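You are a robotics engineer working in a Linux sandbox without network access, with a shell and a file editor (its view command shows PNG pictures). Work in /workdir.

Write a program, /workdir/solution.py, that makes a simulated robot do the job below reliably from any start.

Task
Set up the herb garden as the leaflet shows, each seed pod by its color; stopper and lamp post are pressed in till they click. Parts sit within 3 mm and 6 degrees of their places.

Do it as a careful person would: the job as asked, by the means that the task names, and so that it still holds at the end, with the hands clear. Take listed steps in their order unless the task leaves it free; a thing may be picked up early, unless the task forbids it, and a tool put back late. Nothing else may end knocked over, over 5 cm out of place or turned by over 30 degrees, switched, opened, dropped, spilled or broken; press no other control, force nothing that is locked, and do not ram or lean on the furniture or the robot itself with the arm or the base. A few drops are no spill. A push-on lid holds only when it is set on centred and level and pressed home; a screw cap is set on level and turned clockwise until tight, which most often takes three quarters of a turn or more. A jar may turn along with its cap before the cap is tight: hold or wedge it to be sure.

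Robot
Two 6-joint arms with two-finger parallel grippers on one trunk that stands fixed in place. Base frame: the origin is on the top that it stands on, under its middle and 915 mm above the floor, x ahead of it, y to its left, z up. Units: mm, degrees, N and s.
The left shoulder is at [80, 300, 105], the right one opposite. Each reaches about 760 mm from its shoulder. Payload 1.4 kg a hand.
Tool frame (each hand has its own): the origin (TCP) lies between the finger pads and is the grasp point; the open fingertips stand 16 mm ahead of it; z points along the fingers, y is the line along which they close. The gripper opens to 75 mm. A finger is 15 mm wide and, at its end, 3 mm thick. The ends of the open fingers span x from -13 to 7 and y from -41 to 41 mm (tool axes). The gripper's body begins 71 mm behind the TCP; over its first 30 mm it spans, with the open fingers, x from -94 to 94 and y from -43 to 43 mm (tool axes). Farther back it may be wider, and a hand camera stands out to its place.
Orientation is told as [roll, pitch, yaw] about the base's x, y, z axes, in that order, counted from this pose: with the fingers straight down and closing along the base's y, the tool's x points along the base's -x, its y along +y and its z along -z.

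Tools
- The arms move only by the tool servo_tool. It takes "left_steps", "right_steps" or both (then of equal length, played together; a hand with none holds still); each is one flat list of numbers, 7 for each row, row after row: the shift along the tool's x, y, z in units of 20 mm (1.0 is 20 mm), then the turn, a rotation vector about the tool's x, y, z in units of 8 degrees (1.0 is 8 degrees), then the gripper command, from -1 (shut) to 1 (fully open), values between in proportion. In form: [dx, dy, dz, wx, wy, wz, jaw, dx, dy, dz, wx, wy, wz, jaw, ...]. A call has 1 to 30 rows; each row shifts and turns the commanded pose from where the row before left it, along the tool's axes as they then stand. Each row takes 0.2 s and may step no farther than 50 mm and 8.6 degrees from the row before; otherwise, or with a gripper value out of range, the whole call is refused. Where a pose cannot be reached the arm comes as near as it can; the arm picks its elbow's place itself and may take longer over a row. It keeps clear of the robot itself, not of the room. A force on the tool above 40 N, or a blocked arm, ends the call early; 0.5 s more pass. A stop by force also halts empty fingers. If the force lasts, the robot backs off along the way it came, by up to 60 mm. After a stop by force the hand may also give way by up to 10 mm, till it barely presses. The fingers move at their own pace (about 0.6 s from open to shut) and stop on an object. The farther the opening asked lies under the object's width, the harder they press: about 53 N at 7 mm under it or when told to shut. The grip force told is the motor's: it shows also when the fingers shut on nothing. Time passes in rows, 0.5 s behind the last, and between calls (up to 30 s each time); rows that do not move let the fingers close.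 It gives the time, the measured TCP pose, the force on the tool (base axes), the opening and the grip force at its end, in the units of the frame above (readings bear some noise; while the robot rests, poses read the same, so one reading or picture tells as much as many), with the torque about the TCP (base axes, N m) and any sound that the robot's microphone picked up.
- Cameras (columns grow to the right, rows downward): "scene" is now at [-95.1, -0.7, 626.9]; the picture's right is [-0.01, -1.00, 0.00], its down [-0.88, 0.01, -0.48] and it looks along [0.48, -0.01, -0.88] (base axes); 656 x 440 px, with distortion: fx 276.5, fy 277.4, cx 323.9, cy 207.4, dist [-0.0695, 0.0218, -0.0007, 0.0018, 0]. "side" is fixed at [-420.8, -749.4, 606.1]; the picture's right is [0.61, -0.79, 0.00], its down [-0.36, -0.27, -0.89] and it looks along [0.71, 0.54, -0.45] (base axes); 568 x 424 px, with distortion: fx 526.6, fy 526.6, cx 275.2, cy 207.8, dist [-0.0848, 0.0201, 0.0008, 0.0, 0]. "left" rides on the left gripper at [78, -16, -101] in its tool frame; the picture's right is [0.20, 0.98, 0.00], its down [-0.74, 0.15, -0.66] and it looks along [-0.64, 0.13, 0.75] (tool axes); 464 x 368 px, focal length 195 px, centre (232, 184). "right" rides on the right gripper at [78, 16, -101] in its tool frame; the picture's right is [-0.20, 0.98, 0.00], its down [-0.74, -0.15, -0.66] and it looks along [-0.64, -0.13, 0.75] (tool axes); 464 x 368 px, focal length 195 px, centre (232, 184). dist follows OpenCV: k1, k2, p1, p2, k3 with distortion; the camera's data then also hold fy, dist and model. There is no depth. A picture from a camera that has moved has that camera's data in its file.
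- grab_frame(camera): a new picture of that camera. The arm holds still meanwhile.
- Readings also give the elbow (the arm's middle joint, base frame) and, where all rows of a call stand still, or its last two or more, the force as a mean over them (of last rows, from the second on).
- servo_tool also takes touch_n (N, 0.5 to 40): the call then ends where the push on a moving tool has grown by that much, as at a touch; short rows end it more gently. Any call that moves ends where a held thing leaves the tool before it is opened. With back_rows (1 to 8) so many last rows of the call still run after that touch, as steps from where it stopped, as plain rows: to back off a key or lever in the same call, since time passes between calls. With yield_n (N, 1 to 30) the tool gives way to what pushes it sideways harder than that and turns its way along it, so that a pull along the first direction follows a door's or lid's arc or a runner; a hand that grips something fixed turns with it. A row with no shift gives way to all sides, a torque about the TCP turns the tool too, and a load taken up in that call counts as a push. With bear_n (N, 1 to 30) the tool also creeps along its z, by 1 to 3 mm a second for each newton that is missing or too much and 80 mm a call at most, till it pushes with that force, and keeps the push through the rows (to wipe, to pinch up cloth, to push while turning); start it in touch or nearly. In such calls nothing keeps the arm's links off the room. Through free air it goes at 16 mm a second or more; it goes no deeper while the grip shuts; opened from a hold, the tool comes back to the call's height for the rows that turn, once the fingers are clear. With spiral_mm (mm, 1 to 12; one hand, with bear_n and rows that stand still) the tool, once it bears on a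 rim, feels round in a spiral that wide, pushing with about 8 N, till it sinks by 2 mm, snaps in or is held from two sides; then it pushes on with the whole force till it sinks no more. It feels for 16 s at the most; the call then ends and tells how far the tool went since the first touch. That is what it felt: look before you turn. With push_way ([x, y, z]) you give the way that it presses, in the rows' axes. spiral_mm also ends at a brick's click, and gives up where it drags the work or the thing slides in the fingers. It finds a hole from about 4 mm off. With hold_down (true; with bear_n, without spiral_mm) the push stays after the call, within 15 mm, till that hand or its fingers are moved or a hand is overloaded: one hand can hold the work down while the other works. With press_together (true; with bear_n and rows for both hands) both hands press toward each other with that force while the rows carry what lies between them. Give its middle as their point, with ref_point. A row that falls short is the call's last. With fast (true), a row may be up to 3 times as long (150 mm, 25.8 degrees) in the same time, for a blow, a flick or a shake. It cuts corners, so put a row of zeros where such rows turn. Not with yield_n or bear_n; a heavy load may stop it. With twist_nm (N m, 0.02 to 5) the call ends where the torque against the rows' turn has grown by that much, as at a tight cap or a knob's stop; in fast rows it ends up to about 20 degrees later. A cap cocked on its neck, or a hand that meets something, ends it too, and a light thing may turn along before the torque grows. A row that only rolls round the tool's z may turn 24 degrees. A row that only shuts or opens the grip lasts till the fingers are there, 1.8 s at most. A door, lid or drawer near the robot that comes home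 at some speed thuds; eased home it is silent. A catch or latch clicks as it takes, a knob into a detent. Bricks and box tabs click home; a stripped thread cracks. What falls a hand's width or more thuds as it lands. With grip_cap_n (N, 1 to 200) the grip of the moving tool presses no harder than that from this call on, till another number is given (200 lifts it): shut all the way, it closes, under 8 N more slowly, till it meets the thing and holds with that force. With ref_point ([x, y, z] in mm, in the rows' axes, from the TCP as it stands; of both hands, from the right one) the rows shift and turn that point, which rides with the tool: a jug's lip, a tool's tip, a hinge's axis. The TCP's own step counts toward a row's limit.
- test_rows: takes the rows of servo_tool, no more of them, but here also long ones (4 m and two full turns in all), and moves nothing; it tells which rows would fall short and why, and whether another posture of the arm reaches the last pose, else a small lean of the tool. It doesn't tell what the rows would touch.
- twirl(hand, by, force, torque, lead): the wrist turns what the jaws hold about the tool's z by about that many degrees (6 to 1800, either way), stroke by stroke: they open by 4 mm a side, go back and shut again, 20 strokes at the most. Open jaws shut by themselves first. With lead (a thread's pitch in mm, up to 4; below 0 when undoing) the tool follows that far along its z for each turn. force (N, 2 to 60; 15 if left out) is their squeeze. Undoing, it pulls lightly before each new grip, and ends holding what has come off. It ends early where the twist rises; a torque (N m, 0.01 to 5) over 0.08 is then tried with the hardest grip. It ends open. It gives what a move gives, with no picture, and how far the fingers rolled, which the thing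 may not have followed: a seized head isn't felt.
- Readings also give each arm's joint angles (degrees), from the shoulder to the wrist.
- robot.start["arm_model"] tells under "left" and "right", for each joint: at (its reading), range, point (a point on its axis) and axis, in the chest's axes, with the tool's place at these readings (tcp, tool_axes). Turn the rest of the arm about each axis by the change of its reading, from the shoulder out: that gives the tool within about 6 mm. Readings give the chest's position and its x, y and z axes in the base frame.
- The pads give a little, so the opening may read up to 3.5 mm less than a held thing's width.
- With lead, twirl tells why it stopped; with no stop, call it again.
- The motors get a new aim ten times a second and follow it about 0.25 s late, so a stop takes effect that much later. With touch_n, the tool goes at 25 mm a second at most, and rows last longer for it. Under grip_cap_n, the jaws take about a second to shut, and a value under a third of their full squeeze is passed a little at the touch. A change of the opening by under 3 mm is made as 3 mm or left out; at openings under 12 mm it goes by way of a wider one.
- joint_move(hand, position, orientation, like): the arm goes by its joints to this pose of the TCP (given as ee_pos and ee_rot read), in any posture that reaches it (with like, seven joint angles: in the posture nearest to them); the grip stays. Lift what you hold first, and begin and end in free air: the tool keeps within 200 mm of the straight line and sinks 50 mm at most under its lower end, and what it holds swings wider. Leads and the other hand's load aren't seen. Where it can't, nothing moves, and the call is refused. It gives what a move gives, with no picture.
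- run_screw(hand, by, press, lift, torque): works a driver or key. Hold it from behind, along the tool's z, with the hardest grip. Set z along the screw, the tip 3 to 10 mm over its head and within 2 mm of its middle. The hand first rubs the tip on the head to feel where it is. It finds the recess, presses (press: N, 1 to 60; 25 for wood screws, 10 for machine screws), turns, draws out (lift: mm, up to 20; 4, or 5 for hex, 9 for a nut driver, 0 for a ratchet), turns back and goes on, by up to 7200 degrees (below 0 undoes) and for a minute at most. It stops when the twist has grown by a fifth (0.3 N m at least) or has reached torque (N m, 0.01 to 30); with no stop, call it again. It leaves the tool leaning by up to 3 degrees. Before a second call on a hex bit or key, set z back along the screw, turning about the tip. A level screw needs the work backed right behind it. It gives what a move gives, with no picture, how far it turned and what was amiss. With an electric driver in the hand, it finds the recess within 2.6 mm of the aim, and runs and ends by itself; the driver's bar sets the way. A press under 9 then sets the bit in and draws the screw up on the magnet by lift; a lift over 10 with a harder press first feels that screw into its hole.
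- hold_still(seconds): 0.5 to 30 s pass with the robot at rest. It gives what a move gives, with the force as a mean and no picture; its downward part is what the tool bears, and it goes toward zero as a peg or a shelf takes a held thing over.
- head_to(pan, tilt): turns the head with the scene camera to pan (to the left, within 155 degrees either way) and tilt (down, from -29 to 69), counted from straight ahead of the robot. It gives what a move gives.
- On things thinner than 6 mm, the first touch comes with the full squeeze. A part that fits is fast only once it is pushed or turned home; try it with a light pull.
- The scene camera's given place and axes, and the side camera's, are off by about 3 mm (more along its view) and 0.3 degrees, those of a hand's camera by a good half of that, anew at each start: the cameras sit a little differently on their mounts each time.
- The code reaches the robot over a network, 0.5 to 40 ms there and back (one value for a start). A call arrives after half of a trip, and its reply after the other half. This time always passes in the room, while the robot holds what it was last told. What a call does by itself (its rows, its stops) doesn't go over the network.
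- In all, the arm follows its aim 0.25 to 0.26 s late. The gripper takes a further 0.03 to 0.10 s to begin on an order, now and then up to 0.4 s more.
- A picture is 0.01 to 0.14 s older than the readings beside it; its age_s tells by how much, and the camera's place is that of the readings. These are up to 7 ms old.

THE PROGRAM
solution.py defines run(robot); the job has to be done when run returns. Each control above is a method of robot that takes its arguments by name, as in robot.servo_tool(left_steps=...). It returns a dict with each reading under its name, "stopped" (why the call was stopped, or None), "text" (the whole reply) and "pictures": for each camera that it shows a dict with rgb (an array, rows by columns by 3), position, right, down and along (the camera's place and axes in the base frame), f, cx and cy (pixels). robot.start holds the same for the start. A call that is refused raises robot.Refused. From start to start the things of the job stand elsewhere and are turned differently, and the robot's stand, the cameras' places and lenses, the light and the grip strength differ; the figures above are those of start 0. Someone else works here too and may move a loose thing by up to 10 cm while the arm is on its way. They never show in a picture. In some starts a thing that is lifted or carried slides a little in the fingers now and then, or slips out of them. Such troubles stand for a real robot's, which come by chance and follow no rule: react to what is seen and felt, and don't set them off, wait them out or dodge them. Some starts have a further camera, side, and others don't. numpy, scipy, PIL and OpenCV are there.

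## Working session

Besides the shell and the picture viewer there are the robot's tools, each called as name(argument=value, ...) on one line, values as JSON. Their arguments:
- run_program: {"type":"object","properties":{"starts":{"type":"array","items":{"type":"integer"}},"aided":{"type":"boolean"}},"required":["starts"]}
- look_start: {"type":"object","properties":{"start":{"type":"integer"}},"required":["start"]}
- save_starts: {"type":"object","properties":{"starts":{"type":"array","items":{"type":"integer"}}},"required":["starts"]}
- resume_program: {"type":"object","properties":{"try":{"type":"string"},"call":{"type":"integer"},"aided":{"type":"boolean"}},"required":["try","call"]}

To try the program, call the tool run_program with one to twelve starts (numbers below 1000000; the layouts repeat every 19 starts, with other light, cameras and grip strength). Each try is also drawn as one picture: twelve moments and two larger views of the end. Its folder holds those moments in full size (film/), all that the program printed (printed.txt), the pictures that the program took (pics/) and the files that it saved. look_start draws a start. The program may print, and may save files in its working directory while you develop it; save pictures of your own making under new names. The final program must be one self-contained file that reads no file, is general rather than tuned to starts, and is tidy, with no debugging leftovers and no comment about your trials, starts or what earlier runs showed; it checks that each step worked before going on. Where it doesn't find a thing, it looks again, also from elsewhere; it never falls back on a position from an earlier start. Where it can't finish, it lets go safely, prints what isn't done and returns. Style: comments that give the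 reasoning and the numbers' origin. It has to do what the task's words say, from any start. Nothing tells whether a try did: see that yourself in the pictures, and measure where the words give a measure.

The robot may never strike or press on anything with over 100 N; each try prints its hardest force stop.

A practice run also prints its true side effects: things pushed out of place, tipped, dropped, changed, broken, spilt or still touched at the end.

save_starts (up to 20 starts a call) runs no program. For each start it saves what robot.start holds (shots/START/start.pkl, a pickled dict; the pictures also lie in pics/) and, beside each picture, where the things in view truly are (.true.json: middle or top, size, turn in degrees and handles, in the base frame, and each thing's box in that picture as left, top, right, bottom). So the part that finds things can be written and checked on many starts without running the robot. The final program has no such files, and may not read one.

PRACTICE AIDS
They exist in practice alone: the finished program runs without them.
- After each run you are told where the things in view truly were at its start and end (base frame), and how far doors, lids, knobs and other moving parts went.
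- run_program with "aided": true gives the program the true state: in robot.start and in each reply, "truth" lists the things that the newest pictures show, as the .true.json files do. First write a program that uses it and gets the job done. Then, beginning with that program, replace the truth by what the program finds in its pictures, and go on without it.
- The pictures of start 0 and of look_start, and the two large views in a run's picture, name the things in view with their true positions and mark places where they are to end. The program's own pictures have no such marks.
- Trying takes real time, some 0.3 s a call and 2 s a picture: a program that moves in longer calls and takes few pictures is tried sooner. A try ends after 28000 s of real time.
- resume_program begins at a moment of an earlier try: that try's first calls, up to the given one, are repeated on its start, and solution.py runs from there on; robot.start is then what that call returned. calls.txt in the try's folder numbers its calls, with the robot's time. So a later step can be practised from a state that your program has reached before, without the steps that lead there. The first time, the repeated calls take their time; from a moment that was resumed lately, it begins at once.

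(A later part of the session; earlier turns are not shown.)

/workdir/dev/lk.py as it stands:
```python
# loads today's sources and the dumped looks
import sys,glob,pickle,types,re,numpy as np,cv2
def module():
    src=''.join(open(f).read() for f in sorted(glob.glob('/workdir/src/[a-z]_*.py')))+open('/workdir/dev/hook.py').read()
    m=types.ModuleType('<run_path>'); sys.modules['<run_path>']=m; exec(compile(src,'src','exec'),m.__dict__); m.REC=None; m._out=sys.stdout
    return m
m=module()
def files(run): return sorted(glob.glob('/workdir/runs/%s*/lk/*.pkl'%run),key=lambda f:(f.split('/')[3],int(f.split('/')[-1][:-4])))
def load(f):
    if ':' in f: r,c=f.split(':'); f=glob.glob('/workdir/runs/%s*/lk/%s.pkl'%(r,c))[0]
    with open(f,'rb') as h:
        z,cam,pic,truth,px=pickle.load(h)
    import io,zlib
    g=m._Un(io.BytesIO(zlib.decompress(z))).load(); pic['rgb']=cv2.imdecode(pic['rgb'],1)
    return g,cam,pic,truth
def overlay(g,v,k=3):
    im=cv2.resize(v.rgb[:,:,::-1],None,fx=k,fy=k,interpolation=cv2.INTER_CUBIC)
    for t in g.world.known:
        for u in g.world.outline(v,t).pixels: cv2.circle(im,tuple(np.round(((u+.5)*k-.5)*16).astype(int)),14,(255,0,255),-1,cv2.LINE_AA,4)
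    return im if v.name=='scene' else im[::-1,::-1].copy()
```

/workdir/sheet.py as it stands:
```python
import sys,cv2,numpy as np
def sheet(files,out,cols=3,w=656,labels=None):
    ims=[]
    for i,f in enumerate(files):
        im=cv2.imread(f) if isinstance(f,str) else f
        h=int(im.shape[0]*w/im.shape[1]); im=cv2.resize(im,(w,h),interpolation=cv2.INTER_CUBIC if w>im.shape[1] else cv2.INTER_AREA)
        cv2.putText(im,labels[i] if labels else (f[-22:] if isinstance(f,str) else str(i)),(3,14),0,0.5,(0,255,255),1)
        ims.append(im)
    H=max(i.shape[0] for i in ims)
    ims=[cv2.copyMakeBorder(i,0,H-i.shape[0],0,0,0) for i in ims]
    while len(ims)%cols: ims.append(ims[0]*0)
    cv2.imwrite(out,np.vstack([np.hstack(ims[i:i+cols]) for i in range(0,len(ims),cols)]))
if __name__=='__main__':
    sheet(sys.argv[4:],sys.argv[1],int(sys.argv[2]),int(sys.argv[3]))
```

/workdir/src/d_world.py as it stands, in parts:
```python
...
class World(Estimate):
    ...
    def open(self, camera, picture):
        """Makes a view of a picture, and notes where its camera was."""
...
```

run_program(starts=[3,4,8,14,20,21,40,43,44,45,47,53], aided=true)

```text
start 3: the program ran to its end; ended at 960 s after 495 calls; force stops 0; side effects: none; picture: runs/034_start3/film.png
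truly, at the start (base frame, mm): herb garden tank middle [322.0, 39.0, 38.0], turned -80.0 degrees; water pump middle [335.0, 252.0, 32.0], turned -94.0 degrees; pod deck middle [228.0, 360.0, 21.0], turned -94.0 degrees; basil seed pod middle [245.0, -433.0, 33.0], turned -87.0 degrees; clear dome middle [302.0, -310.0, 23.0], turned -87.0 degrees; chili seed pod middle [250.0, -553.0, 33.0], turned -87.0 degrees; clear dome middle [305.0, -370.0, 23.0], turned -87.0 degrees; dill seed pod middle [239.0, -313.0, 33.0], turned -87.0 degrees; clear dome middle [308.0, -430.0, 23.0], turned -87.0 degrees; thyme seed pod middle [242.0, -373.0, 33.0], turned -87.0 degrees; clear dome middle [311.0, -490.0, 23.0], turned -87.0 degrees; mint seed pod middle [248.0, -493.0, 33.0], turned -87.0 degrees; clear dome middle [313.0, -550.0, 23.0], turned -87.0 degrees; orange dipstick middle [345.0, 392.0, 42.0], turned -94.0 degrees; grow lamp hood middle [415.0, -425.0, 26.0], turned -87.0 degrees; teal filler stopper middle [340.0, 327.0, 21.0], turned -94.0 degrees
truly, at the end (base frame, mm): herb garden tank middle [323.0, 40.0, 38.0], turned -82.0 degrees; water pump middle [340.0, 42.0, 31.0], turned -81.0 degrees; pod deck middle [311.0, 39.0, 78.0], turned -82.0 degrees; basil seed pod middle [272.0, 104.0, 61.0], turned -89.0 degrees; clear dome middle [329.0, 86.0, 92.0], turned -47.0 degrees; chili seed pod middle [282.0, 35.0, 61.0], turned -89.0 degrees; clear dome middle [344.0, -3.0, 90.0], turned -26.0 degrees; dill seed pod middle [292.0, -35.0, 61.0], turned -71.0 degrees; clear dome middle [272.0, 103.0, 90.0], turned 8.0 degrees; thyme seed pod middle [331.0, 87.0, 61.0], turned -69.0 degrees; clear dome middle [283.0, 35.0, 90.0], turned 22.0 degrees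; mint seed pod middle [344.0, -3.0, 61.0], turned -90.0 degrees; clear dome middle [292.0, -35.0, 90.0], turned -10.0 degrees; orange dipstick middle [367.0, -41.0, 54.0], turned 131.0 degrees; grow lamp hood middle [346.0, 44.0, 212.0], turned -82.0 degrees; teal filler stopper middle [342.0, 132.0, 76.0], turned -127.0 degrees
calls 495 real 3282 cpu 137

start 4: the program ran to its end; ended at 943 s after 486 calls; force stops 0; side effects: none; picture: runs/034_start4/film.png
truly, at the start (base frame, mm): herb garden tank middle [314.0, 45.0, 38.0], turned -90.0 degrees; water pump middle [375.0, 249.0, 32.0], turned -91.0 degrees; pod deck middle [263.0, 352.0, 21.0], turned -91.0 degrees; basil seed pod middle [245.0, -413.0, 33.0], turned -91.0 degrees; clear dome middle [310.0, -295.0, 23.0], turned -91.0 degrees; chili seed pod middle [243.0, -533.0, 33.0], turned -91.0 degrees; clear dome middle [309.0, -355.0, 23.0], turned -91.0 degrees; dill seed pod middle [247.0, -293.0, 33.0], turned -91.0 degrees; clear dome middle [308.0, -415.0, 23.0], turned -91.0 degrees; thyme seed pod middle [246.0, -353.0, 33.0], turned -91.0 degrees; clear dome middle [307.0, -475.0, 23.0], turned -91.0 degrees; mint seed pod middle [244.0, -473.0, 33.0], turned -91.0 degrees; clear dome middle [306.0, -535.0, 23.0], turned -91.0 degrees; orange dipstick middle [378.0, 389.0, 42.0], turned -91.0 degrees; grow lamp hood middle [416.0, -416.0, 26.0], turned -91.0 degrees; teal filler stopper middle [377.0, 324.0, 21.0], turned -91.0 degrees
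truly, at the end (base frame, mm): herb garden tank middle [305.0, 44.0, 38.0], turned -83.0 degrees; water pump middle [322.0, 46.0, 31.0], turned -84.0 degrees; pod deck middle [293.0, 43.0, 78.0], turned -84.0 degrees; basil seed pod middle [255.0, 109.0, 61.0], turned -96.0 degrees; clear dome middle [313.0, 91.0, 90.0], turned -22.0 degrees; chili seed pod middle [264.0, 39.0, 61.0], turned -105.0 degrees; clear dome middle [325.0, 1.0, 90.0], turned -28.0 degrees; dill seed pod middle [272.0, -31.0, 61.0], turned -75.0 degrees; clear dome middle [255.0, 109.0, 90.0], turned 17.0 degrees; thyme seed pod middle [313.0, 91.0, 61.0], turned -97.0 degrees; clear dome middle [265.0, 39.0, 90.0], turned 5.0 degrees; mint seed pod middle [324.0, 1.0, 61.0], turned -75.0 degrees; clear dome middle [272.0, -30.0, 90.0], turned 0.0 degrees; orange dipstick middle [347.0, -40.0, 54.0], turned 40.0 degrees; grow lamp hood middle [328.0, 47.0, 212.0], turned -84.0 degrees; teal filler stopper middle [327.0, 135.0, 76.0], turned 142.0 degrees
calls 486 real 3142 cpu 131

start 8: the program ran to its end; ended at 1020 s after 539 calls; force stops 0; side effects: none; picture: runs/034_start8/film.png
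truly, at the start (base frame, mm): herb garden tank middle [314.0, 30.0, 38.0], turned -104.0 degrees; water pump middle [345.0, 238.0, 32.0], turned -89.0 degrees; pod deck middle [230.0, 336.0, 21.0], turned -89.0 degrees; basil seed pod middle [253.0, -424.0, 33.0], turned -88.0 degrees; clear dome middle [312.0, -302.0, 23.0], turned -88.0 degrees; chili seed pod middle [257.0, -544.0, 33.0], turned -88.0 degrees; clear dome middle [314.0, -362.0, 23.0], turned -88.0 degrees; dill seed pod middle [249.0, -304.0, 33.0], turned -88.0 degrees; clear dome middle [316.0, -422.0, 23.0], turned -88.0 degrees; thyme seed pod middle [251.0, -364.0, 33.0], turned -88.0 degrees; clear dome middle [318.0, -482.0, 23.0], turned -88.0 degrees; mint seed pod middle [255.0, -484.0, 33.0], turned -88.0 degrees; clear dome middle [320.0, -542.0, 23.0], turned -88.0 degrees; orange dipstick middle [343.0, 378.0, 42.0], turned -89.0 degrees; grow lamp hood middle [424.0, -419.0, 26.0], turned -88.0 degrees; teal filler stopper middle [344.0, 313.0, 21.0], turned -89.0 degrees
truly, at the end (base frame, mm): herb garden tank middle [306.0, 33.0, 38.0], turned -88.0 degrees; water pump middle [323.0, 33.0, 31.0], turned -88.0 degrees; pod deck middle [293.0, 33.0, 78.0], turned -87.0 degrees; basil seed pod middle [260.0, 101.0, 61.0], turned -109.0 degrees; clear dome middle [317.0, 78.0, 90.0], turned -65.0 degrees; chili seed pod middle [263.0, 32.0, 61.0], turned -94.0 degrees; clear dome middle [321.0, -11.0, 90.0], turned 6.0 degrees; dill seed pod middle [266.0, -39.0, 61.0], turned -112.0 degrees; clear dome middle [260.0, 101.0, 90.0], turned -2.0 degrees; thyme seed pod middle [317.0, 79.0, 61.0], turned -111.0 degrees; clear dome middle [263.0, 32.0, 90.0], turned 17.0 degrees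; mint seed pod middle [321.0, -11.0, 61.0], turned -65.0 degrees; clear dome middle [266.0, -39.0, 90.0], turned 12.0 degrees; orange dipstick middle [341.0, -53.0, 54.0], turned -125.0 degrees; grow lamp hood middle [329.0, 34.0, 212.0], turned -88.0 degrees; teal filler stopper middle [333.0, 122.0, 76.0], turned -117.0 degrees
Trouble with the pump: it slipped out of the fingers
calls 539 real 3479 cpu 147

start 14: the program ran to its end; ended at 973 s after 509 calls; force stops 0; side effects: none; picture: runs/034_start14/film.png
truly, at the start (base frame, mm): herb garden tank middle [319.0, 39.0, 38.0], turned -77.0 degrees; water pump middle [319.0, 255.0, 32.0], turned -108.0 degrees; pod deck middle [241.0, 385.0, 21.0], turned -108.0 degrees; basil seed pod middle [238.0, -434.0, 33.0], turned -88.0 degrees; clear dome middle [296.0, -312.0, 23.0], turned -88.0 degrees; chili seed pod middle [242.0, -554.0, 33.0], turned -88.0 degrees; clear dome middle [298.0, -372.0, 23.0], turned -88.0 degrees; dill seed pod middle [233.0, -314.0, 33.0], turned -88.0 degrees; clear dome middle [301.0, -432.0, 23.0], turned -88.0 degrees; thyme seed pod middle [235.0, -374.0, 33.0], turned -88.0 degrees; clear dome middle [303.0, -492.0, 23.0], turned -88.0 degrees; mint seed pod middle [240.0, -494.0, 33.0], turned -88.0 degrees; clear dome middle [305.0, -551.0, 23.0], turned -88.0 degrees; orange dipstick middle [361.0, 388.0, 42.0], turned -108.0 degrees; grow lamp hood middle [408.0, -427.0, 26.0], turned -88.0 degrees; teal filler stopper middle [342.0, 327.0, 21.0], turned -108.0 degrees
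truly, at the end (base frame, mm): herb garden tank middle [321.0, 39.0, 38.0], turned -79.0 degrees; water pump middle [338.0, 42.0, 31.0], turned -79.0 degrees; pod deck middle [308.0, 37.0, 78.0], turned -80.0 degrees; basil seed pod middle [266.0, 100.0, 61.0], turned -51.0 degrees; clear dome middle [327.0, 86.0, 90.0], turned -33.0 degrees; chili seed pod middle [279.0, 32.0, 61.0], turned -81.0 degrees; clear dome middle [343.0, -3.0, 90.0], turned -37.0 degrees; dill seed pod middle [291.0, -38.0, 61.0], turned -82.0 degrees; clear dome middle [266.0, 100.0, 90.0], turned 0.0 degrees; thyme seed pod middle [326.0, 86.0, 61.0], turned -81.0 degrees; clear dome middle [279.0, 31.0, 90.0], turned 11.0 degrees; mint seed pod middle [343.0, -3.0, 61.0], turned -89.0 degrees; clear dome middle [292.0, -38.0, 90.0], turned -5.0 degrees; orange dipstick middle [368.0, -41.0, 54.0], turned -55.0 degrees; grow lamp hood middle [343.0, 43.0, 212.0], turned -79.0 degrees; teal filler stopper middle [336.0, 132.0, 76.0], turned -154.0 degrees
calls 509 real 3251 cpu 139

start 20: the program ran to its end; ended at 1379 s after 698 calls; force stops 0; side effects: none; picture: runs/034_start20/film.png
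truly, at the start (base frame, mm): herb garden tank middle [315.0, 49.0, 38.0], turned -92.0 degrees; water pump middle [379.0, 249.0, 32.0], turned -89.0 degrees; pod deck middle [263.0, 347.0, 21.0], turned -89.0 degrees; basil seed pod middle [250.0, -423.0, 33.0], turned -93.0 degrees; clear dome middle [319.0, -306.0, 23.0], turned -93.0 degrees; chili seed pod middle [243.0, -543.0, 33.0], turned -93.0 degrees; clear dome middle [315.0, -366.0, 23.0], turned -93.0 degrees; dill seed pod middle [256.0, -303.0, 33.0], turned -93.0 degrees; clear dome middle [312.0, -426.0, 23.0], turned -93.0 degrees; thyme seed pod middle [253.0, -363.0, 33.0], turned -93.0 degrees; clear dome middle [309.0, -486.0, 23.0], turned -93.0 degrees; mint seed pod middle [246.0, -483.0, 33.0], turned -93.0 degrees; clear dome middle [306.0, -546.0, 23.0], turned -93.0 degrees; orange dipstick middle [376.0, 389.0, 42.0], turned -89.0 degrees; grow lamp hood middle [420.0, -432.0, 26.0], turned -93.0 degrees; teal filler stopper middle [378.0, 324.0, 21.0], turned -89.0 degrees
truly, at the end (base frame, mm): herb garden tank middle [305.0, 45.0, 38.0], turned -83.0 degrees; water pump middle [323.0, 47.0, 31.0], turned -84.0 degrees; pod deck middle [292.0, 44.0, 78.0], turned -83.0 degrees; basil seed pod middle [253.0, 110.0, 61.0], turned -90.0 degrees; clear dome middle [312.0, 91.0, 90.0], turned -23.0 degrees; chili seed pod middle [262.0, 40.0, 61.0], turned -62.0 degrees; clear dome middle [323.0, 2.0, 90.0], turned -37.0 degrees; dill seed pod middle [270.0, -30.0, 61.0], turned -85.0 degrees; clear dome middle [253.0, 110.0, 90.0], turned -2.0 degrees; thyme seed pod middle [312.0, 91.0, 61.0], turned -82.0 degrees; clear dome middle [261.0, 40.0, 90.0], turned -12.0 degrees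; mint seed pod middle [323.0, 2.0, 61.0], turned -84.0 degrees; clear dome middle [269.0, -30.0, 90.0], turned 0.0 degrees; orange dipstick middle [345.0, -39.0, 54.0], turned 120.0 degrees; grow lamp hood middle [328.0, 48.0, 212.0], turned -84.0 degrees; teal filler stopper middle [326.0, 136.0, 76.0], turned 142.0 degrees
Trouble with the pump: it slipped out of the fingers
Trouble with the pump: it slipped out of the fingers
calls 698 real 5062 cpu 192

start 21: the program ran to its end; ended at 1125 s after 576 calls; force stops 0; side effects: none; picture: runs/034_start21/film.png
truly, at the start (base frame, mm): herb garden tank middle [305.0, 37.0, 38.0], turned -101.0 degrees; water pump middle [310.0, 249.0, 32.0], turned -101.0 degrees; pod deck middle [217.0, 368.0, 21.0], turned -101.0 degrees; basil seed pod middle [246.0, -432.0, 33.0], turned -85.0 degrees; clear dome middle [297.0, -307.0, 23.0], turned -85.0 degrees; chili seed pod middle [257.0, -552.0, 33.0], turned -85.0 degrees; clear dome middle [303.0, -367.0, 23.0], turned -85.0 degrees; dill seed pod middle [235.0, -313.0, 33.0], turned -85.0 degrees; clear dome middle [308.0, -426.0, 23.0], turned -85.0 degrees; thyme seed pod middle [240.0, -372.0, 33.0], turned -85.0 degrees; clear dome middle [314.0, -486.0, 23.0], turned -85.0 degrees; mint seed pod middle [251.0, -492.0, 33.0], turned -85.0 degrees; clear dome middle [320.0, -546.0, 23.0], turned -85.0 degrees; orange dipstick middle [336.0, 386.0, 42.0], turned -101.0 degrees; grow lamp hood middle [416.0, -416.0, 26.0], turned -85.0 degrees; teal filler stopper middle [324.0, 322.0, 21.0], turned -101.0 degrees
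truly, at the end (base frame, mm): herb garden tank middle [295.0, 35.0, 38.0], turned -84.0 degrees; water pump middle [312.0, 36.0, 31.0], turned -85.0 degrees; pod deck middle [282.0, 33.0, 78.0], turned -84.0 degrees; basil seed pod middle [245.0, 100.0, 61.0], turned -84.0 degrees; clear dome middle [302.0, 80.0, 90.0], turned -39.0 degrees; chili seed pod middle [252.0, 31.0, 61.0], turned -84.0 degrees; clear dome middle [313.0, -8.0, 90.0], turned -24.0 degrees; dill seed pod middle [259.0, -39.0, 61.0], turned -84.0 degrees; clear dome middle [244.0, 101.0, 90.0], turned 6.0 degrees; thyme seed pod middle [303.0, 80.0, 61.0], turned -84.0 degrees; clear dome middle [251.0, 31.0, 90.0], turned 6.0 degrees; mint seed pod middle [313.0, -9.0, 61.0], turned -85.0 degrees; clear dome middle [258.0, -39.0, 90.0], turned 6.0 degrees; orange dipstick middle [334.0, -49.0, 54.0], turned -159.0 degrees; grow lamp hood middle [318.0, 39.0, 212.0], turned -86.0 degrees; teal filler stopper middle [317.0, 125.0, 76.0], turned -144.0 degrees
Trouble with the hood: it slipped out of the fingers
calls 576 real 3699 cpu 160

start 40: the program ran to its end; ended at 988 s after 520 calls; force stops 0; side effects: none; picture: runs/034_start40/film.png
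truly, at the start (base frame, mm): herb garden tank middle [305.0, 37.0, 38.0], turned -101.0 degrees; water pump middle [310.0, 249.0, 32.0], turned -101.0 degrees; pod deck middle [217.0, 368.0, 21.0], turned -101.0 degrees; basil seed pod middle [246.0, -432.0, 33.0], turned -85.0 degrees; clear dome middle [297.0, -307.0, 23.0], turned -85.0 degrees; chili seed pod middle [257.0, -552.0, 33.0], turned -85.0 degrees; clear dome middle [303.0, -367.0, 23.0], turned -85.0 degrees; dill seed pod middle [235.0, -313.0, 33.0], turned -85.0 degrees; clear dome middle [308.0, -426.0, 23.0], turned -85.0 degrees; thyme seed pod middle [240.0, -372.0, 33.0], turned -85.0 degrees; clear dome middle [314.0, -486.0, 23.0], turned -85.0 degrees; mint seed pod middle [251.0, -492.0, 33.0], turned -85.0 degrees; clear dome middle [320.0, -546.0, 23.0], turned -85.0 degrees; orange dipstick middle [336.0, 386.0, 42.0], turned -101.0 degrees; grow lamp hood middle [416.0, -416.0, 26.0], turned -85.0 degrees; teal filler stopper middle [324.0, 322.0, 21.0], turned -101.0 degrees
truly, at the end (base frame, mm): herb garden tank middle [297.0, 37.0, 38.0], turned -86.0 degrees; water pump middle [314.0, 38.0, 31.0], turned -86.0 degrees; pod deck middle [284.0, 35.0, 78.0], turned -86.0 degrees; basil seed pod middle [248.0, 102.0, 61.0], turned -86.0 degrees; clear dome middle [306.0, 81.0, 90.0], turned -41.0 degrees; chili seed pod middle [254.0, 33.0, 61.0], turned -86.0 degrees; clear dome middle [313.0, -7.0, 90.0], turned -26.0 degrees; dill seed pod middle [259.0, -36.0, 61.0], turned -86.0 degrees; clear dome middle [249.0, 102.0, 90.0], turned 4.0 degrees; thyme seed pod middle [306.0, 82.0, 61.0], turned -85.0 degrees; clear dome middle [255.0, 34.0, 90.0], turned 19.0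 degrees; mint seed pod middle [313.0, -7.0, 61.0], turned -86.0 degrees; clear dome middle [259.0, -35.0, 90.0], turned 4.0 degrees; orange dipstick middle [333.0, -50.0, 54.0], turned -161.0 degrees; grow lamp hood middle [320.0, 39.0, 212.0], turned -87.0 degrees; teal filler stopper middle [322.0, 126.0, 76.0], turned -131.0 degrees
calls 520 real 3244 cpu 142

start 43: the program ran to its end; ended at 1062 s after 535 calls; force stops 0; side effects: none; picture: runs/034_start43/film.png
truly, at the start (base frame, mm): herb garden tank middle [307.0, 27.0, 38.0], turned -109.0 degrees; water pump middle [378.0, 258.0, 32.0], turned -88.0 degrees; pod deck middle [260.0, 354.0, 21.0], turned -88.0 degrees; basil seed pod middle [238.0, -413.0, 33.0], turned -91.0 degrees; clear dome middle [304.0, -295.0, 23.0], turned -91.0 degrees; chili seed pod middle [236.0, -533.0, 33.0], turned -91.0 degrees; clear dome middle [303.0, -355.0, 23.0], turned -91.0 degrees; dill seed pod middle [241.0, -293.0, 33.0], turned -91.0 degrees; clear dome middle [301.0, -415.0, 23.0], turned -91.0 degrees; thyme seed pod middle [240.0, -353.0, 33.0], turned -91.0 degrees; clear dome middle [300.0, -475.0, 23.0], turned -91.0 degrees; mint seed pod middle [237.0, -473.0, 33.0], turned -91.0 degrees; clear dome middle [299.0, -534.0, 23.0], turned -91.0 degrees; orange dipstick middle [373.0, 398.0, 42.0], turned -88.0 degrees; grow lamp hood middle [409.0, -417.0, 26.0], turned -91.0 degrees; teal filler stopper middle [375.0, 333.0, 21.0], turned -88.0 degrees
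truly, at the end (base frame, mm): herb garden tank middle [267.0, 17.0, 38.0], turned -86.0 degrees; water pump middle [286.0, 18.0, 31.0], turned -86.0 degrees; pod deck middle [255.0, 16.0, 78.0], turned -86.0 degrees; basil seed pod middle [220.0, 84.0, 61.0], turned -79.0 degrees; clear dome middle [278.0, 63.0, 90.0], turned -10.0 degrees; chili seed pod middle [224.0, 15.0, 61.0], turned -78.0 degrees; clear dome middle [283.0, -26.0, 90.0], turned -2.0 degrees; dill seed pod middle [230.0, -56.0, 61.0], turned -107.0 degrees; clear dome middle [219.0, 84.0, 90.0], turned 3.0 degrees; thyme seed pod middle [278.0, 63.0, 61.0], turned -82.0 degrees; clear dome middle [224.0, 15.0, 90.0], turned -12.0 degrees; mint seed pod middle [284.0, -27.0, 61.0], turned -80.0 degrees; clear dome middle [230.0, -56.0, 90.0], turned -139.0 degrees; orange dipstick middle [304.0, -68.0, 54.0], turned 35.0 degrees; grow lamp hood middle [290.0, 18.0, 212.0], turned -86.0 degrees; teal filler stopper middle [293.0, 107.0, 76.0], turned 168.0 degrees
calls 535 real 3801 cpu 143

start 44: the program ran to its end; ended at 963 s after 497 calls; force stops 0; side effects: none; picture: runs/034_start44/film.png
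truly, at the start (base frame, mm): herb garden tank middle [307.0, 50.0, 38.0], turned -93.0 degrees; water pump middle [361.0, 255.0, 32.0], turned -95.0 degrees; pod deck middle [256.0, 364.0, 21.0], turned -95.0 degrees; basil seed pod middle [234.0, -423.0, 33.0], turned -91.0 degrees; clear dome middle [298.0, -303.0, 23.0], turned -91.0 degrees; chili seed pod middle [232.0, -543.0, 33.0], turned -91.0 degrees; clear dome middle [297.0, -363.0, 23.0], turned -91.0 degrees; dill seed pod middle [235.0, -303.0, 33.0], turned -91.0 degrees; clear dome middle [297.0, -423.0, 23.0], turned -91.0 degrees; thyme seed pod middle [234.0, -363.0, 33.0], turned -91.0 degrees; clear dome middle [296.0, -483.0, 23.0], turned -91.0 degrees; mint seed pod middle [233.0, -483.0, 33.0], turned -91.0 degrees; clear dome middle [295.0, -543.0, 23.0], turned -91.0 degrees; orange dipstick middle [373.0, 394.0, 42.0], turned -95.0 degrees; grow lamp hood middle [404.0, -425.0, 26.0], turned -91.0 degrees; teal filler stopper middle [368.0, 330.0, 21.0], turned -95.0 degrees
truly, at the end (base frame, mm): herb garden tank middle [295.0, 45.0, 38.0], turned -83.0 degrees; water pump middle [313.0, 48.0, 31.0], turned -83.0 degrees; pod deck middle [283.0, 44.0, 78.0], turned -83.0 degrees; basil seed pod middle [245.0, 110.0, 61.0], turned -94.0 degrees; clear dome middle [305.0, 94.0, 95.0], turned -33.0 degrees; chili seed pod middle [254.0, 41.0, 61.0], turned -75.0 degrees; clear dome middle [315.0, 2.0, 90.0], turned -23.0 degrees; dill seed pod middle [262.0, -29.0, 61.0], turned -121.0 degrees; clear dome middle [246.0, 110.0, 90.0], turned 7.0 degrees; thyme seed pod middle [304.0, 93.0, 61.0], turned -66.0 degrees; clear dome middle [254.0, 41.0, 90.0], turned 7.0 degrees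; mint seed pod middle [314.0, 2.0, 61.0], turned -93.0 degrees; clear dome middle [263.0, -29.0, 90.0], turned 7.0 degrees; orange dipstick middle [338.0, -38.0, 54.0], turned -78.0 degrees; grow lamp hood middle [318.0, 49.0, 212.0], turned -83.0 degrees; teal filler stopper middle [316.0, 137.0, 76.0], turned 156.0 degrees
calls 497 real 3254 cpu 136

start 45: the program ran to its end; ended at 994 s after 482 calls; force stops 0; side effects: none; picture: runs/034_start45/film.png
truly, at the start (base frame, mm): herb garden tank middle [335.0, 35.0, 38.0], turned -92.0 degrees; water pump middle [352.0, 241.0, 32.0], turned -98.0 degrees; pod deck middle [253.0, 356.0, 21.0], turned -98.0 degrees; basil seed pod middle [231.0, -418.0, 33.0], turned -92.0 degrees; clear dome middle [298.0, -300.0, 23.0], turned -92.0 degrees; chili seed pod middle [226.0, -537.0, 33.0], turned -92.0 degrees; clear dome middle [296.0, -360.0, 23.0], turned -92.0 degrees; dill seed pod middle [235.0, -298.0, 33.0], turned -92.0 degrees; clear dome middle [294.0, -420.0, 23.0], turned -92.0 degrees; thyme seed pod middle [233.0, -358.0, 33.0], turned -92.0 degrees; clear dome middle [291.0, -480.0, 23.0], turned -92.0 degrees; mint seed pod middle [228.0, -477.0, 33.0], turned -92.0 degrees; clear dome middle [289.0, -540.0, 23.0], turned -92.0 degrees; orange dipstick middle [372.0, 379.0, 42.0], turned -98.0 degrees; grow lamp hood middle [401.0, -424.0, 26.0], turned -92.0 degrees; teal filler stopper middle [363.0, 315.0, 21.0], turned -98.0 degrees
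truly, at the end (base frame, mm): herb garden tank middle [329.0, 31.0, 38.0], turned -85.0 degrees; water pump middle [347.0, 33.0, 31.0], turned -85.0 degrees; pod deck middle [316.0, 30.0, 78.0], turned -85.0 degrees; basil seed pod middle [281.0, 98.0, 61.0], turned -78.0 degrees; clear dome middle [339.0, 77.0, 90.0], turned -44.0 degrees; chili seed pod middle [286.0, 27.0, 61.0], turned -73.0 degrees; clear dome middle [346.0, -13.0, 90.0], turned -10.0 degrees; dill seed pod middle [292.0, -42.0, 61.0], turned -57.0 degrees; clear dome middle [280.0, 98.0, 90.0], turned 27.0 degrees; thyme seed pod middle [338.0, 77.0, 61.0], turned -93.0 degrees; clear dome middle [270.0, -16.0, 87.0], turned 62.0 degrees; mint seed pod middle [346.0, -12.0, 61.0], turned -80.0 degrees; clear dome middle [289.0, -540.0, 23.0], turned -92.0 degrees; orange dipstick middle [368.0, -54.0, 54.0], turned -118.0 degrees; grow lamp hood middle [401.0, -424.0, 26.0], turned -92.0 degrees; teal filler stopper middle [353.0, 121.0, 76.0], turned -130.0 degrees
Trouble with the dome: it does not sit right
Trouble with the dome: the dome cannot be found
Trouble with the dome: the dome cannot be found
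Trouble with the dome: the dome cannot be found
Trouble with the dome: the dome cannot be found
Stopped, as five attempts failed. Not done: dome, dome, post, hood.
calls 482 real 2936 cpu 170

start 47: the program ran to its end; ended at 936 s after 480 calls; force stops 0; side effects: none; picture: runs/034_start47/film.png
truly, at the start (base frame, mm): herb garden tank middle [288.0, 17.0, 38.0], turned -55.0 degrees; water pump middle [360.0, 246.0, 32.0], turned -94.0 degrees; pod deck middle [254.0, 354.0, 21.0], turned -94.0 degrees; basil seed pod middle [258.0, -419.0, 33.0], turned -87.0 degrees; clear dome middle [314.0, -296.0, 23.0], turned -87.0 degrees; chili seed pod middle [265.0, -539.0, 33.0], turned -87.0 degrees; clear dome middle [318.0, -356.0, 23.0], turned -87.0 degrees; dill seed pod middle [251.0, -299.0, 33.0], turned -87.0 degrees; clear dome middle [321.0, -415.0, 23.0], turned -87.0 degrees; thyme seed pod middle [255.0, -359.0, 33.0], turned -87.0 degrees; clear dome middle [324.0, -475.0, 23.0], turned -87.0 degrees; mint seed pod middle [262.0, -479.0, 33.0], turned -87.0 degrees; clear dome middle [328.0, -535.0, 23.0], turned -87.0 degrees; orange dipstick middle [371.0, 385.0, 42.0], turned -94.0 degrees; grow lamp hood middle [428.0, -409.0, 26.0], turned -87.0 degrees; teal filler stopper middle [366.0, 321.0, 21.0], turned -94.0 degrees
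truly, at the end (base frame, mm): herb garden tank middle [299.0, 14.0, 38.0], turned -77.0 degrees; pod deck middle [286.0, 11.0, 78.0], turned -77.0 degrees; basil seed pod middle [242.0, 73.0, 61.0], turned -88.0 degrees; clear dome middle [302.0, 60.0, 90.0], turned -28.0 degrees; chili seed pod middle [257.0, 4.0, 61.0], turned -55.0 degrees; clear dome middle [321.0, -27.0, 90.0], turned -33.0 degrees; dill seed pod middle [273.0, -64.0, 61.0], turned -113.0 degrees; clear dome middle [243.0, 73.0, 90.0], turned 14.0 degrees; thyme seed pod middle [302.0, 60.0, 61.0], turned -72.0 degrees; clear dome middle [258.0, 4.0, 90.0], turned -3.0 degrees; mint seed pod middle [322.0, -27.0, 61.0], turned -60.0 degrees; clear dome middle [273.0, -63.0, 90.0], turned -8.0 degrees; orange dipstick middle [349.0, -64.0, 54.0], turned 159.0 degrees; grow lamp hood middle [321.0, 19.0, 212.0], turned -78.0 degrees; teal filler stopper middle [310.0, 107.0, 76.0], turned 162.0 degrees; lamp post middle [367.0, 29.0, 131.0], turned -78.0 degrees
calls 480 real 3131 cpu 132

start 53: the program ran to its end; ended at 1115 s after 575 calls; force stops 0; side effects: none; picture: runs/034_start53/film.png
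truly, at the start (base frame, mm): herb garden tank middle [321.0, 32.0, 38.0], turned -102.0 degrees; water pump middle [374.0, 256.0, 32.0], turned -88.0 degrees; pod deck middle [256.0, 351.0, 21.0], turned -88.0 degrees; basil seed pod middle [246.0, -430.0, 33.0], turned -90.0 degrees; clear dome middle [311.0, -311.0, 23.0], turned -90.0 degrees; chili seed pod middle [245.0, -550.0, 33.0], turned -90.0 degrees; clear dome middle [310.0, -371.0, 23.0], turned -90.0 degrees; dill seed pod middle [248.0, -310.0, 33.0], turned -90.0 degrees; clear dome middle [309.0, -431.0, 23.0], turned -90.0 degrees; thyme seed pod middle [247.0, -370.0, 33.0], turned -90.0 degrees; clear dome middle [309.0, -491.0, 23.0], turned -90.0 degrees; mint seed pod middle [246.0, -490.0, 33.0], turned -90.0 degrees; clear dome middle [308.0, -551.0, 23.0], turned -90.0 degrees; orange dipstick middle [368.0, 395.0, 42.0], turned -88.0 degrees; grow lamp hood middle [417.0, -432.0, 26.0], turned -90.0 degrees; teal filler stopper middle [371.0, 331.0, 21.0], turned -88.0 degrees
truly, at the end (base frame, mm): herb garden tank middle [307.0, 33.0, 38.0], turned -85.0 degrees; water pump middle [324.0, 34.0, 31.0], turned -86.0 degrees; pod deck middle [294.0, 32.0, 78.0], turned -85.0 degrees; basil seed pod middle [258.0, 99.0, 61.0], turned -86.0 degrees; clear dome middle [317.0, 79.0, 90.0], turned -25.0 degrees; chili seed pod middle [264.0, 29.0, 61.0], turned -86.0 degrees; clear dome middle [322.0, -12.0, 90.0], turned -25.0 degrees; dill seed pod middle [269.0, -41.0, 61.0], turned -92.0 degrees; clear dome middle [269.0, -42.0, 90.0], turned -20.0 degrees; thyme seed pod middle [316.0, 79.0, 61.0], turned -86.0 degrees; clear dome middle [257.0, 99.0, 90.0], turned 4.0 degrees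; mint seed pod middle [323.0, -12.0, 61.0], turned -91.0 degrees; clear dome middle [265.0, 30.0, 90.0], turned 19.0 degrees; orange dipstick middle [345.0, -53.0, 54.0], turned -130.0 degrees; grow lamp hood middle [330.0, 36.0, 212.0], turned -86.0 degrees; teal filler stopper middle [331.0, 123.0, 76.0], turned 169.0 degrees
calls 575 real 3631 cpu 141
```

```bash
cd /workdir; python dev/sum.py 034; for s in 3 44; do echo; awk '/== dome purple/{f=1} /== dome blue/{f=0} f' runs/034_start$s/out.txt | cut -c1-150 | grep -v 'travel'; done
```

```text
034_start3 last: hood | dome-yellow x2; post rock; hood rock
034_start4 last: hood | dome-yellow spot-dome*2; hood rock
034_start8 last: hood | pump "stopped in row 5 (left hand): the held thing left the tool; "; pump!it slipped out of the finger; pump spot-pump; dipstick x2; post "stops so far: 1"*12; hood "stops so far: 1"*34; hood rock; hood "stops so far: 1"*11; hood x2
034_start14 last: hood | deck x2; dome-green w-dome; dome-green x2
034_start20 last: hood | pump "stopped in row 4 (left hand): the held thing left the tool; "; pump!it slipped out of the finger; pump spot-pump; pump "stopped in row 5 (left hand): the held thing left the tool; "; pump!it slipped out of the finger; pump spot-pump; dome-blue spot-dome; post rock; post "stops so far: 1 | stopped in row 3 (left hand): the arm was "; post "stops so far: 1"*26; post rock; post "stops so far: 1"*7; post "stops so far: 2 | stopped in row 3 (left hand): the arm was "; post "stops so far: 2"*13; post x11; hood "stops so far: 2"*32
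034_start21 last: hood | pump x2; deck x3; dipstick rock; green x2; hood "stopped in row 5 (right hand): the held thing left the tool;"; hood!it slipped out of the finger; hood spot-hood*2; hood x2
034_start40 last: hood | dipstick x3; purple w-purple
034_start43 last: hood | stopper x2; dome-purple x2; post rock; hood rock; hood w-tank; hood rock; hood x2
034_start44 last: hood | dome-purple w-dome; dome-purple UNSEEN; dome-purple w-dome; post rock
034_start45 last: dome-red | dome-blue x2; dome-red UNSEEN*3; dome-red!it does not sit right; dome-red spot-dome*7; dome-red!the dome cannot be found; dome-red spot-dome*7; dome-red!the dome cannot be found; dome-red spot-dome*7; dome-red!the dome cannot be found; dome-red spot-dome*7; dome-red!the dome cannot be found
034_start47 last: hood | hood rock*2
034_start53 last: hood | pump x2; dome-purple spot-dome*4; dome-purple x2; dome-blue spot-dome*3; dome-green spot-dome*3; dome-green rock; dome-red spot-dome*3; dome-yellow spot-dome*4; hood rock*2; hood w-hand

== dome purple pod
   plan cost 0.0 lean 18 back 0 turn 0 spin 45
   look 278 right  | all 0.65
   glide [-0.9  0.3 -1.3 -0.1 -0.2  0.1] [-0.2  0.7  2.3]
   look 280 right  | all 0.65
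   glide [ 0.7  0.2  0.2 -0.   0.2  0.2] [-0.6  0.   2.5]
   width 29.0
   look 284 right  | all 0.65
   in hand [-1.6  0.4 -0.2  0.3  0.  -0. ]
   glide [-0.1  0.1  0.4 -0.   0.1  0. ] [-0.   0.6 -3. ]
   look 286 right dome 0.58 | all 0.62
   look 288 right dome 0.40 | all 0.58
   hover [-1.  -0.2 31.5  0.2  0.5 -0. ] [-2.1 -4.3 -1.3] TRUE [329.0, 85.0] z109 t0 y54
   glide [ 2.1 -1.2  4.6  0.1  0.6  0.1] [5.7 7.3 2.7]
   look 290 right dome 0.51 | all 0.57
   seen [-1.3 -0.7 12.5 -0.1  0.5  0. ] [5.7 7.3 2.7] TRUE [330.0, 85.0] z89 t1 y60
   glide [ 0.3 -0.6  1.6  0.2 -0.1  0. ] [5.4 7.5 3. ]
   glide [-0.3 -0.5  1.2  0.2  0.1  0. ] [5.2 7.5 2.8]
   sunk [ 0.6 -0.6 -0.1 -0.2  0.1  0. ] [5.2 7.5 2.8] 
   look 293 right dome 0.22 | all 0.58
   IN [ 0.4 -0.6 -0.7 -0.   0.3  0. ] [5.2 7.5 2.8] TRUE [330.0, 86.0] z77 t0 y60
   look 294 right dome 0.21 | all 0.58
   seated [ 0.5 -0.5 -0.7 -0.   0.6  0. ] [5.2 7.5 2.8] TRUE [330.0, 86.0] z77 t0 y60
   glide [ 1.5 -0.1  1.6 -0.  -0.  -0. ] [-5.  -7.7 -3.8]
   look 298 right  | all 0.59
   released [ 0.1 -0.3 -0.9 -0.3  0.8  0. ] [-5.  -7.7 -3.8] TRUE [330.0, 87.0] z76 t0 y60 sc0.27
## call 298 t 1703

== dome purple pod
   plan cost 0.0 lean 18 back 0 turn 0 spin 45
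   look 278 right  | all 0.69
   glide [-1.6  0.6  0.   0.1 -0.1 -0.3] [-0.3 -0.9  2.3]
   look 280 right  | all 0.68
   glide [ 0.3  0.1 -0.5 -0.1  0.1  0. ] [-0.2  0.8  2.5]
   width 28.8
   look 284 right  | all 0.67
   in hand [-0.9  0.1  1.   0.2 -0.   0.1]
   glide [-0.7  0.1 -0.7  0.  -0.2 -0. ] [-0.1 -0.1 -3.4]
   look 286 right dome 0.65 | all 0.66
   look 288 right dome 0.52 | all 0.63
   hover [-2.3  4.1 30.1  0.3  0.9 -0. ] [5.6 7.4 3.5] TRUE [299.0, 93.0] z107 t1 y52
   glide [ 1.6  3.   0.2 -0.1 -0.2 -0.3] [4.1 7.  2.6]
   look 290 right dome 0.44 | all 0.62
   seen [-1.7  3.1 18.8 -0.  -0.  -0. ] [4.1 7.  2.6] TRUE [300.0, 93.0] z96 t0 y52
   glide [ 1.8  1.9  3.8 -0.   0.3 -0.2] [0.6 1.4 2. ]
   glide [ 1.   1.1  0.7 -0.   0.1 -0.1] [ 0.6  1.4 -2.3]
   glide [-0.1  0.9  1.  -0.  -0.1 -0.1] [2.8 5.5 2.3]
   glide [-0.1  0.4  1.  -0.  -0.1 -0. ] [-0.4  0.9 -0.5]
   glide [ 1.4 -0.6 -1.1  0.2  0.2  0. ] [4.8 7.2 2.4]
   sunk [-1.8 -0.7  1.6 -0.2  0.2  0. ] [4.8 7.2 2.4] 
   look 296 right dome -0.03 | all 0.60
   IN [-1.8 -0.8  1.9 -0.5  0.2  0. ] [4.8 7.2 2.4] TRUE [309.0, 98.0] z86 t6 y67
   glide [ 1.4  0.5 -0.7 -0.2  0.1 -0. ] [-5.5 -6.8 -3.4]
   down [-1.6  0.5 -1.7  0.1  0.1 -0. ] [-5.5 -6.8 -3.4] 
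      weigh dome -0.40 -> 0.02
   look 298 right dome 0.41 | all 0.61
   seated [  4.9   0.2 -11.6   0.5  -8.    0. ] [-5.5 -6.8 -3.4] TRUE [308.0, 99.0] z84 t5 y67
   glide [ 0.7  0.  -0.9 -0.  -0.2  0.1] [-5.  -8.3 -4.3]
   look 302 right  | all 0.60
   UNSEEN [  5.    0.1 -11.6   0.5  -8.    0. ] [-5.  -8.3 -4.3] TRUE [303.0, 94.0] z74 t30 y58 sc-0.11
   watch cost 7.1 room 30 range 136
      weigh dome -0.26 -> 0.30
   look 304 right  | all 0.55
   released [  5.    1.8   3.2   2.8 -13.5   0.3] [-6.3 -6.3 -2.9] TRUE [303.0, 94.0] z74 t30 y58 sc0.30
## call 304 t 1803
```

```bash
cd /workdir; cat dev/crop.py; python dev/crop.py 034_start44 3 500 0.25,0.25,0.75,0.8 288 290 296 298 302 304 && echo ok
```

```text
import sys,cv2,glob,os,pickle,numpy as np
sys.path[:0]=['/workdir']
from sheet import sheet
# crop.py RUN cols width x0,y0,x1,y1(in 0..1) calls...
if os.path.exists('/workdir/v/a.png'): os.remove('/workdir/v/a.png')
b=[float(v) for v in sys.argv[4].split(',')];ims=[];L=[];run=sys.argv[1]
for c in sys.argv[5:]:
    if ':' in c: run,c=c.split(':')
    d='/workdir/runs/'+run; d=d if os.path.isdir(d) else glob.glob(d+'*')[0]
    c=min((int(f[:-4]) for f in os.listdir(d+'/lk')),key=lambda n:abs(n-int(c)-.1));L.append(str(c))
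    z,cam,p,truth,px=pickle.load(open('%s/lk/%d.pkl'%(d,c),'rb'))
    im=cv2.resize(cv2.imdecode(p['rgb'],1)[:,:,::-1],None,fx=4,fy=4,interpolation=cv2.INTER_CUBIC)
    for u in px: cv2.circle(im,tuple(np.round(((u+.5)*4-.5)*16).astype(int)),16,(255,0,255),-1,cv2.LINE_AA,4)
    if cam!='scene': im=im[::-1,::-1]
    H,W=im.shape[:2];ims.append(im[int(b[1]*H):int(b[3]*H),int(b[0]*W):int(b[2]*W)].copy())
sheet(ims,'/workdir/v/a.png',int(sys.argv[2]),int(sys.argv[3]),L)
ok
```

View /workdir/v/a.png

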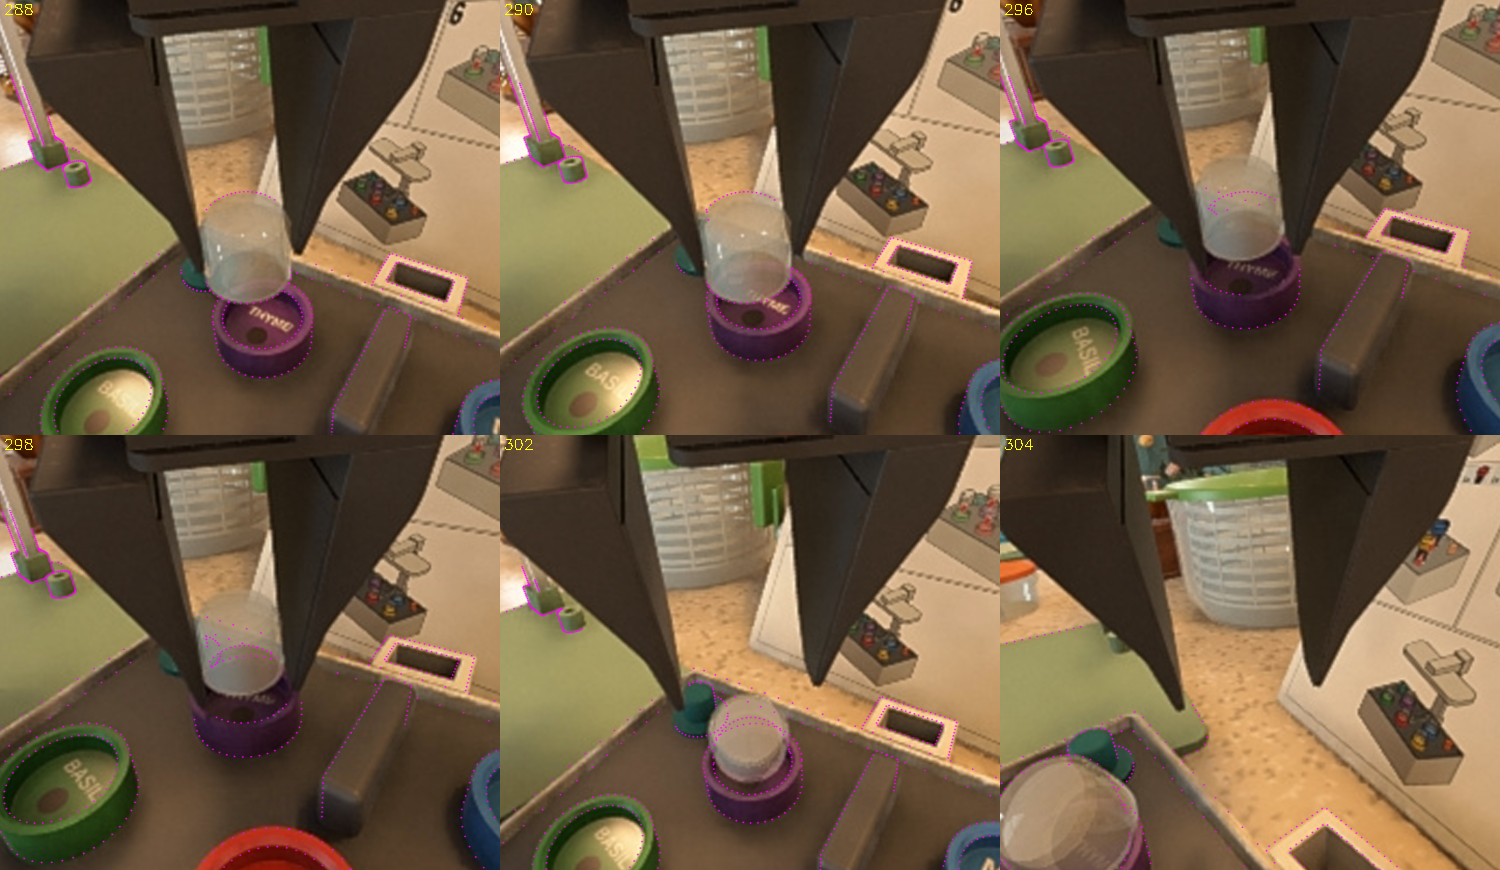

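```bash
cd /workdir; awk '/== dome red/{f=1} /TROUBLE/{f=0} f' runs/034_start45/out.txt | head -40| cut -c1-150 | grep -v 'travel'; cat > dev/t41.py <<'E'
from lk import *
# true state of the domes over a run, when it changes
run=sys.argv[1]; last=None
for f in files(run):
    if f.split('/')[3]!=run: continue
    z,cam,pic,truth,px=pickle.load(open(f,'rb'))
    d=[(x['centre'],x['tilt']) for x in truth if 'dome' in x['name'] and 70<x['centre'][2]<100 and (x['centre'][2]!=90 or x['tilt']>1)]
    if d!=last and d: print(f.split('/')[-1],cam,d)
    last=d or last
E
cd dev; python t41.py 034_start3 | tail; grep -n '##\|==' ../runs/034_start3/out.txt | tail -16 | tr '\n' ' '
```

```text
== dome red pod
   plan cost 0.0 lean 18 back 0 turn -30 spin 75
   look 362 right  | all 0.69
   glide [-3.9 -0.2 -1.9  0.1 -0.4  0.5] [0.7 0.7 2.5]
   look 364 right  | all 0.69
   glide [-2.7 -0.6 -1.3  0.  -0.3 -0.4] [0.2 0.2 2.1]
   glide [-2.5 -0.5 -1.1  0.1 -0.3 -0.1] [ 1.3 -0.5  1.1]
   glide [ 2.1 -0.1  0.5  0.1  0.3  0. ] [ 1.6 -1.5  1.4]
   glide [-6.4 -0.6 -2.8  0.1 -0.9 -0. ] [-1.5  1.1 -1.1]
   width 28.7
   look 371 right  | all 0.69
   in hand [ 4.7 -2.6  4.3 -0.6 -0.8  0. ]
   glide [-1.5 -0.1  0.  -0.   0.3 -0. ] [ 0.2 -0.2 -3.2]
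   look 373 right dome 0.65 | all 0.67
   look 376 right dome 0.49 | all 0.59
   hover [-2.1  0.8 31.3  0.3 -0.1  0. ] [4.4 4.5 2.2] TRUE [285.0, 25.0] z109 t0 y80
   glide [ 2.2  0.5  0.5  0.2  0.4 -0.1] [ 0.7 -0.2  1.5]
   look 378 right dome 0.60 | all 0.59
   seen [-2.2  1.4 18.2 -0.1  0.4  0. ] [ 0.7 -0.2  1.5] TRUE [284.0, 25.0] z96 t1 y80
   glide [ 1.   0.3  0.9  0.3  0.1 -0.2] [0.7 1.2 2.2]
   glide [-3.5  1.7 -0.6 -0.4 -0.9 -0.1] [1.  3.1 1.6]
   sunk [ 4.  -0.2  2.7 -0.2 -0.9 -0. ] [1.  3.1 1.6] 
   look 381 right dome 0.33 | all 0.60
   IN [ 4.3  0.8  1.9 -0.2 -1.  -0. ] [1.  3.1 1.6] TRUE [293.0, 38.0] z88 t56 y83
   glide [ 0.4  2.  -0.7 -0.4  0.  -0.1] [3.1 5.6 2.1]
   down [ 0.6  2.1 -1.5  0.3 -0.1  0. ] [3.1 5.6 2.1] 
   look 383 right dome 0.37 | all 0.59
   seated [-0.9  3.  -2.4  1.3  1.7 -0. ] [3.1 5.6 2.1] TRUE [291.0, 35.0] z84 t56 y83
   glide [ 2.5 -0.2  1.5  0.   0.3  0. ] [-3.1 -4.2 -3.4]
   look 387 right  | all 0.58
   UNSEEN [-1.   3.  -2.4  1.3  1.6 -0. ] [-3.1 -4.2 -3.4] TRUE [270.0, -16.0] z62 t122 y152 sc-0.05
   watch cost 7.4 room 32 range 145
   look 389 right dome 0.20 | all 0.55
   UNSEEN [-1.   3.  -2.4  1.3  1.7 -0. ] [3.  4.8 2.6] TRUE [270.0, -16.0] z62 t122 y152 sc-0.13
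   watch cost 10.0 room 50 range 201
   look 391 right  | all 0.59
316.pkl right [([345.0, -4.0, 92.0], 2)]
368.pkl right [([280.0, 35.0, 94.0], 1)]
396.pkl right [([326.0, 81.0, 95.0], 65), ([295.0, -33.0, 97.0], 6)]
399.pkl right [([326.0, 83.0, 94.0], 65)]
405.pkl right [([326.0, 83.0, 94.0], 65), ([292.0, -36.0, 92.0], 2)]
407.pkl right [([326.0, 83.0, 94.0], 65), ([292.0, -36.0, 90.0], 2)]
411.pkl right [([326.0, 83.0, 94.0], 65)]
455.pkl right [([328.0, 85.0, 92.0], 89)]
483.pkl left [([330.0, 86.0, 92.0], 90)]
488.pkl left [([329.0, 86.0, 92.0], 91)]
344:## call 251 t 1436 345:== yellow pod deck 379:## call 276 t 1584 380:== dome purple pod 408:## call 298 t 1703 409:== dome blue pod 437:## call 321 t 1854 438:== dome green pod 469:## call 347 t 2020 470:== dome red pod 502:## call 374 t 2197 503:== dome yellow pod 549:## call 411 t 2430 550:== post tank 610:## call 452 t 2899 611:== hood post 
```

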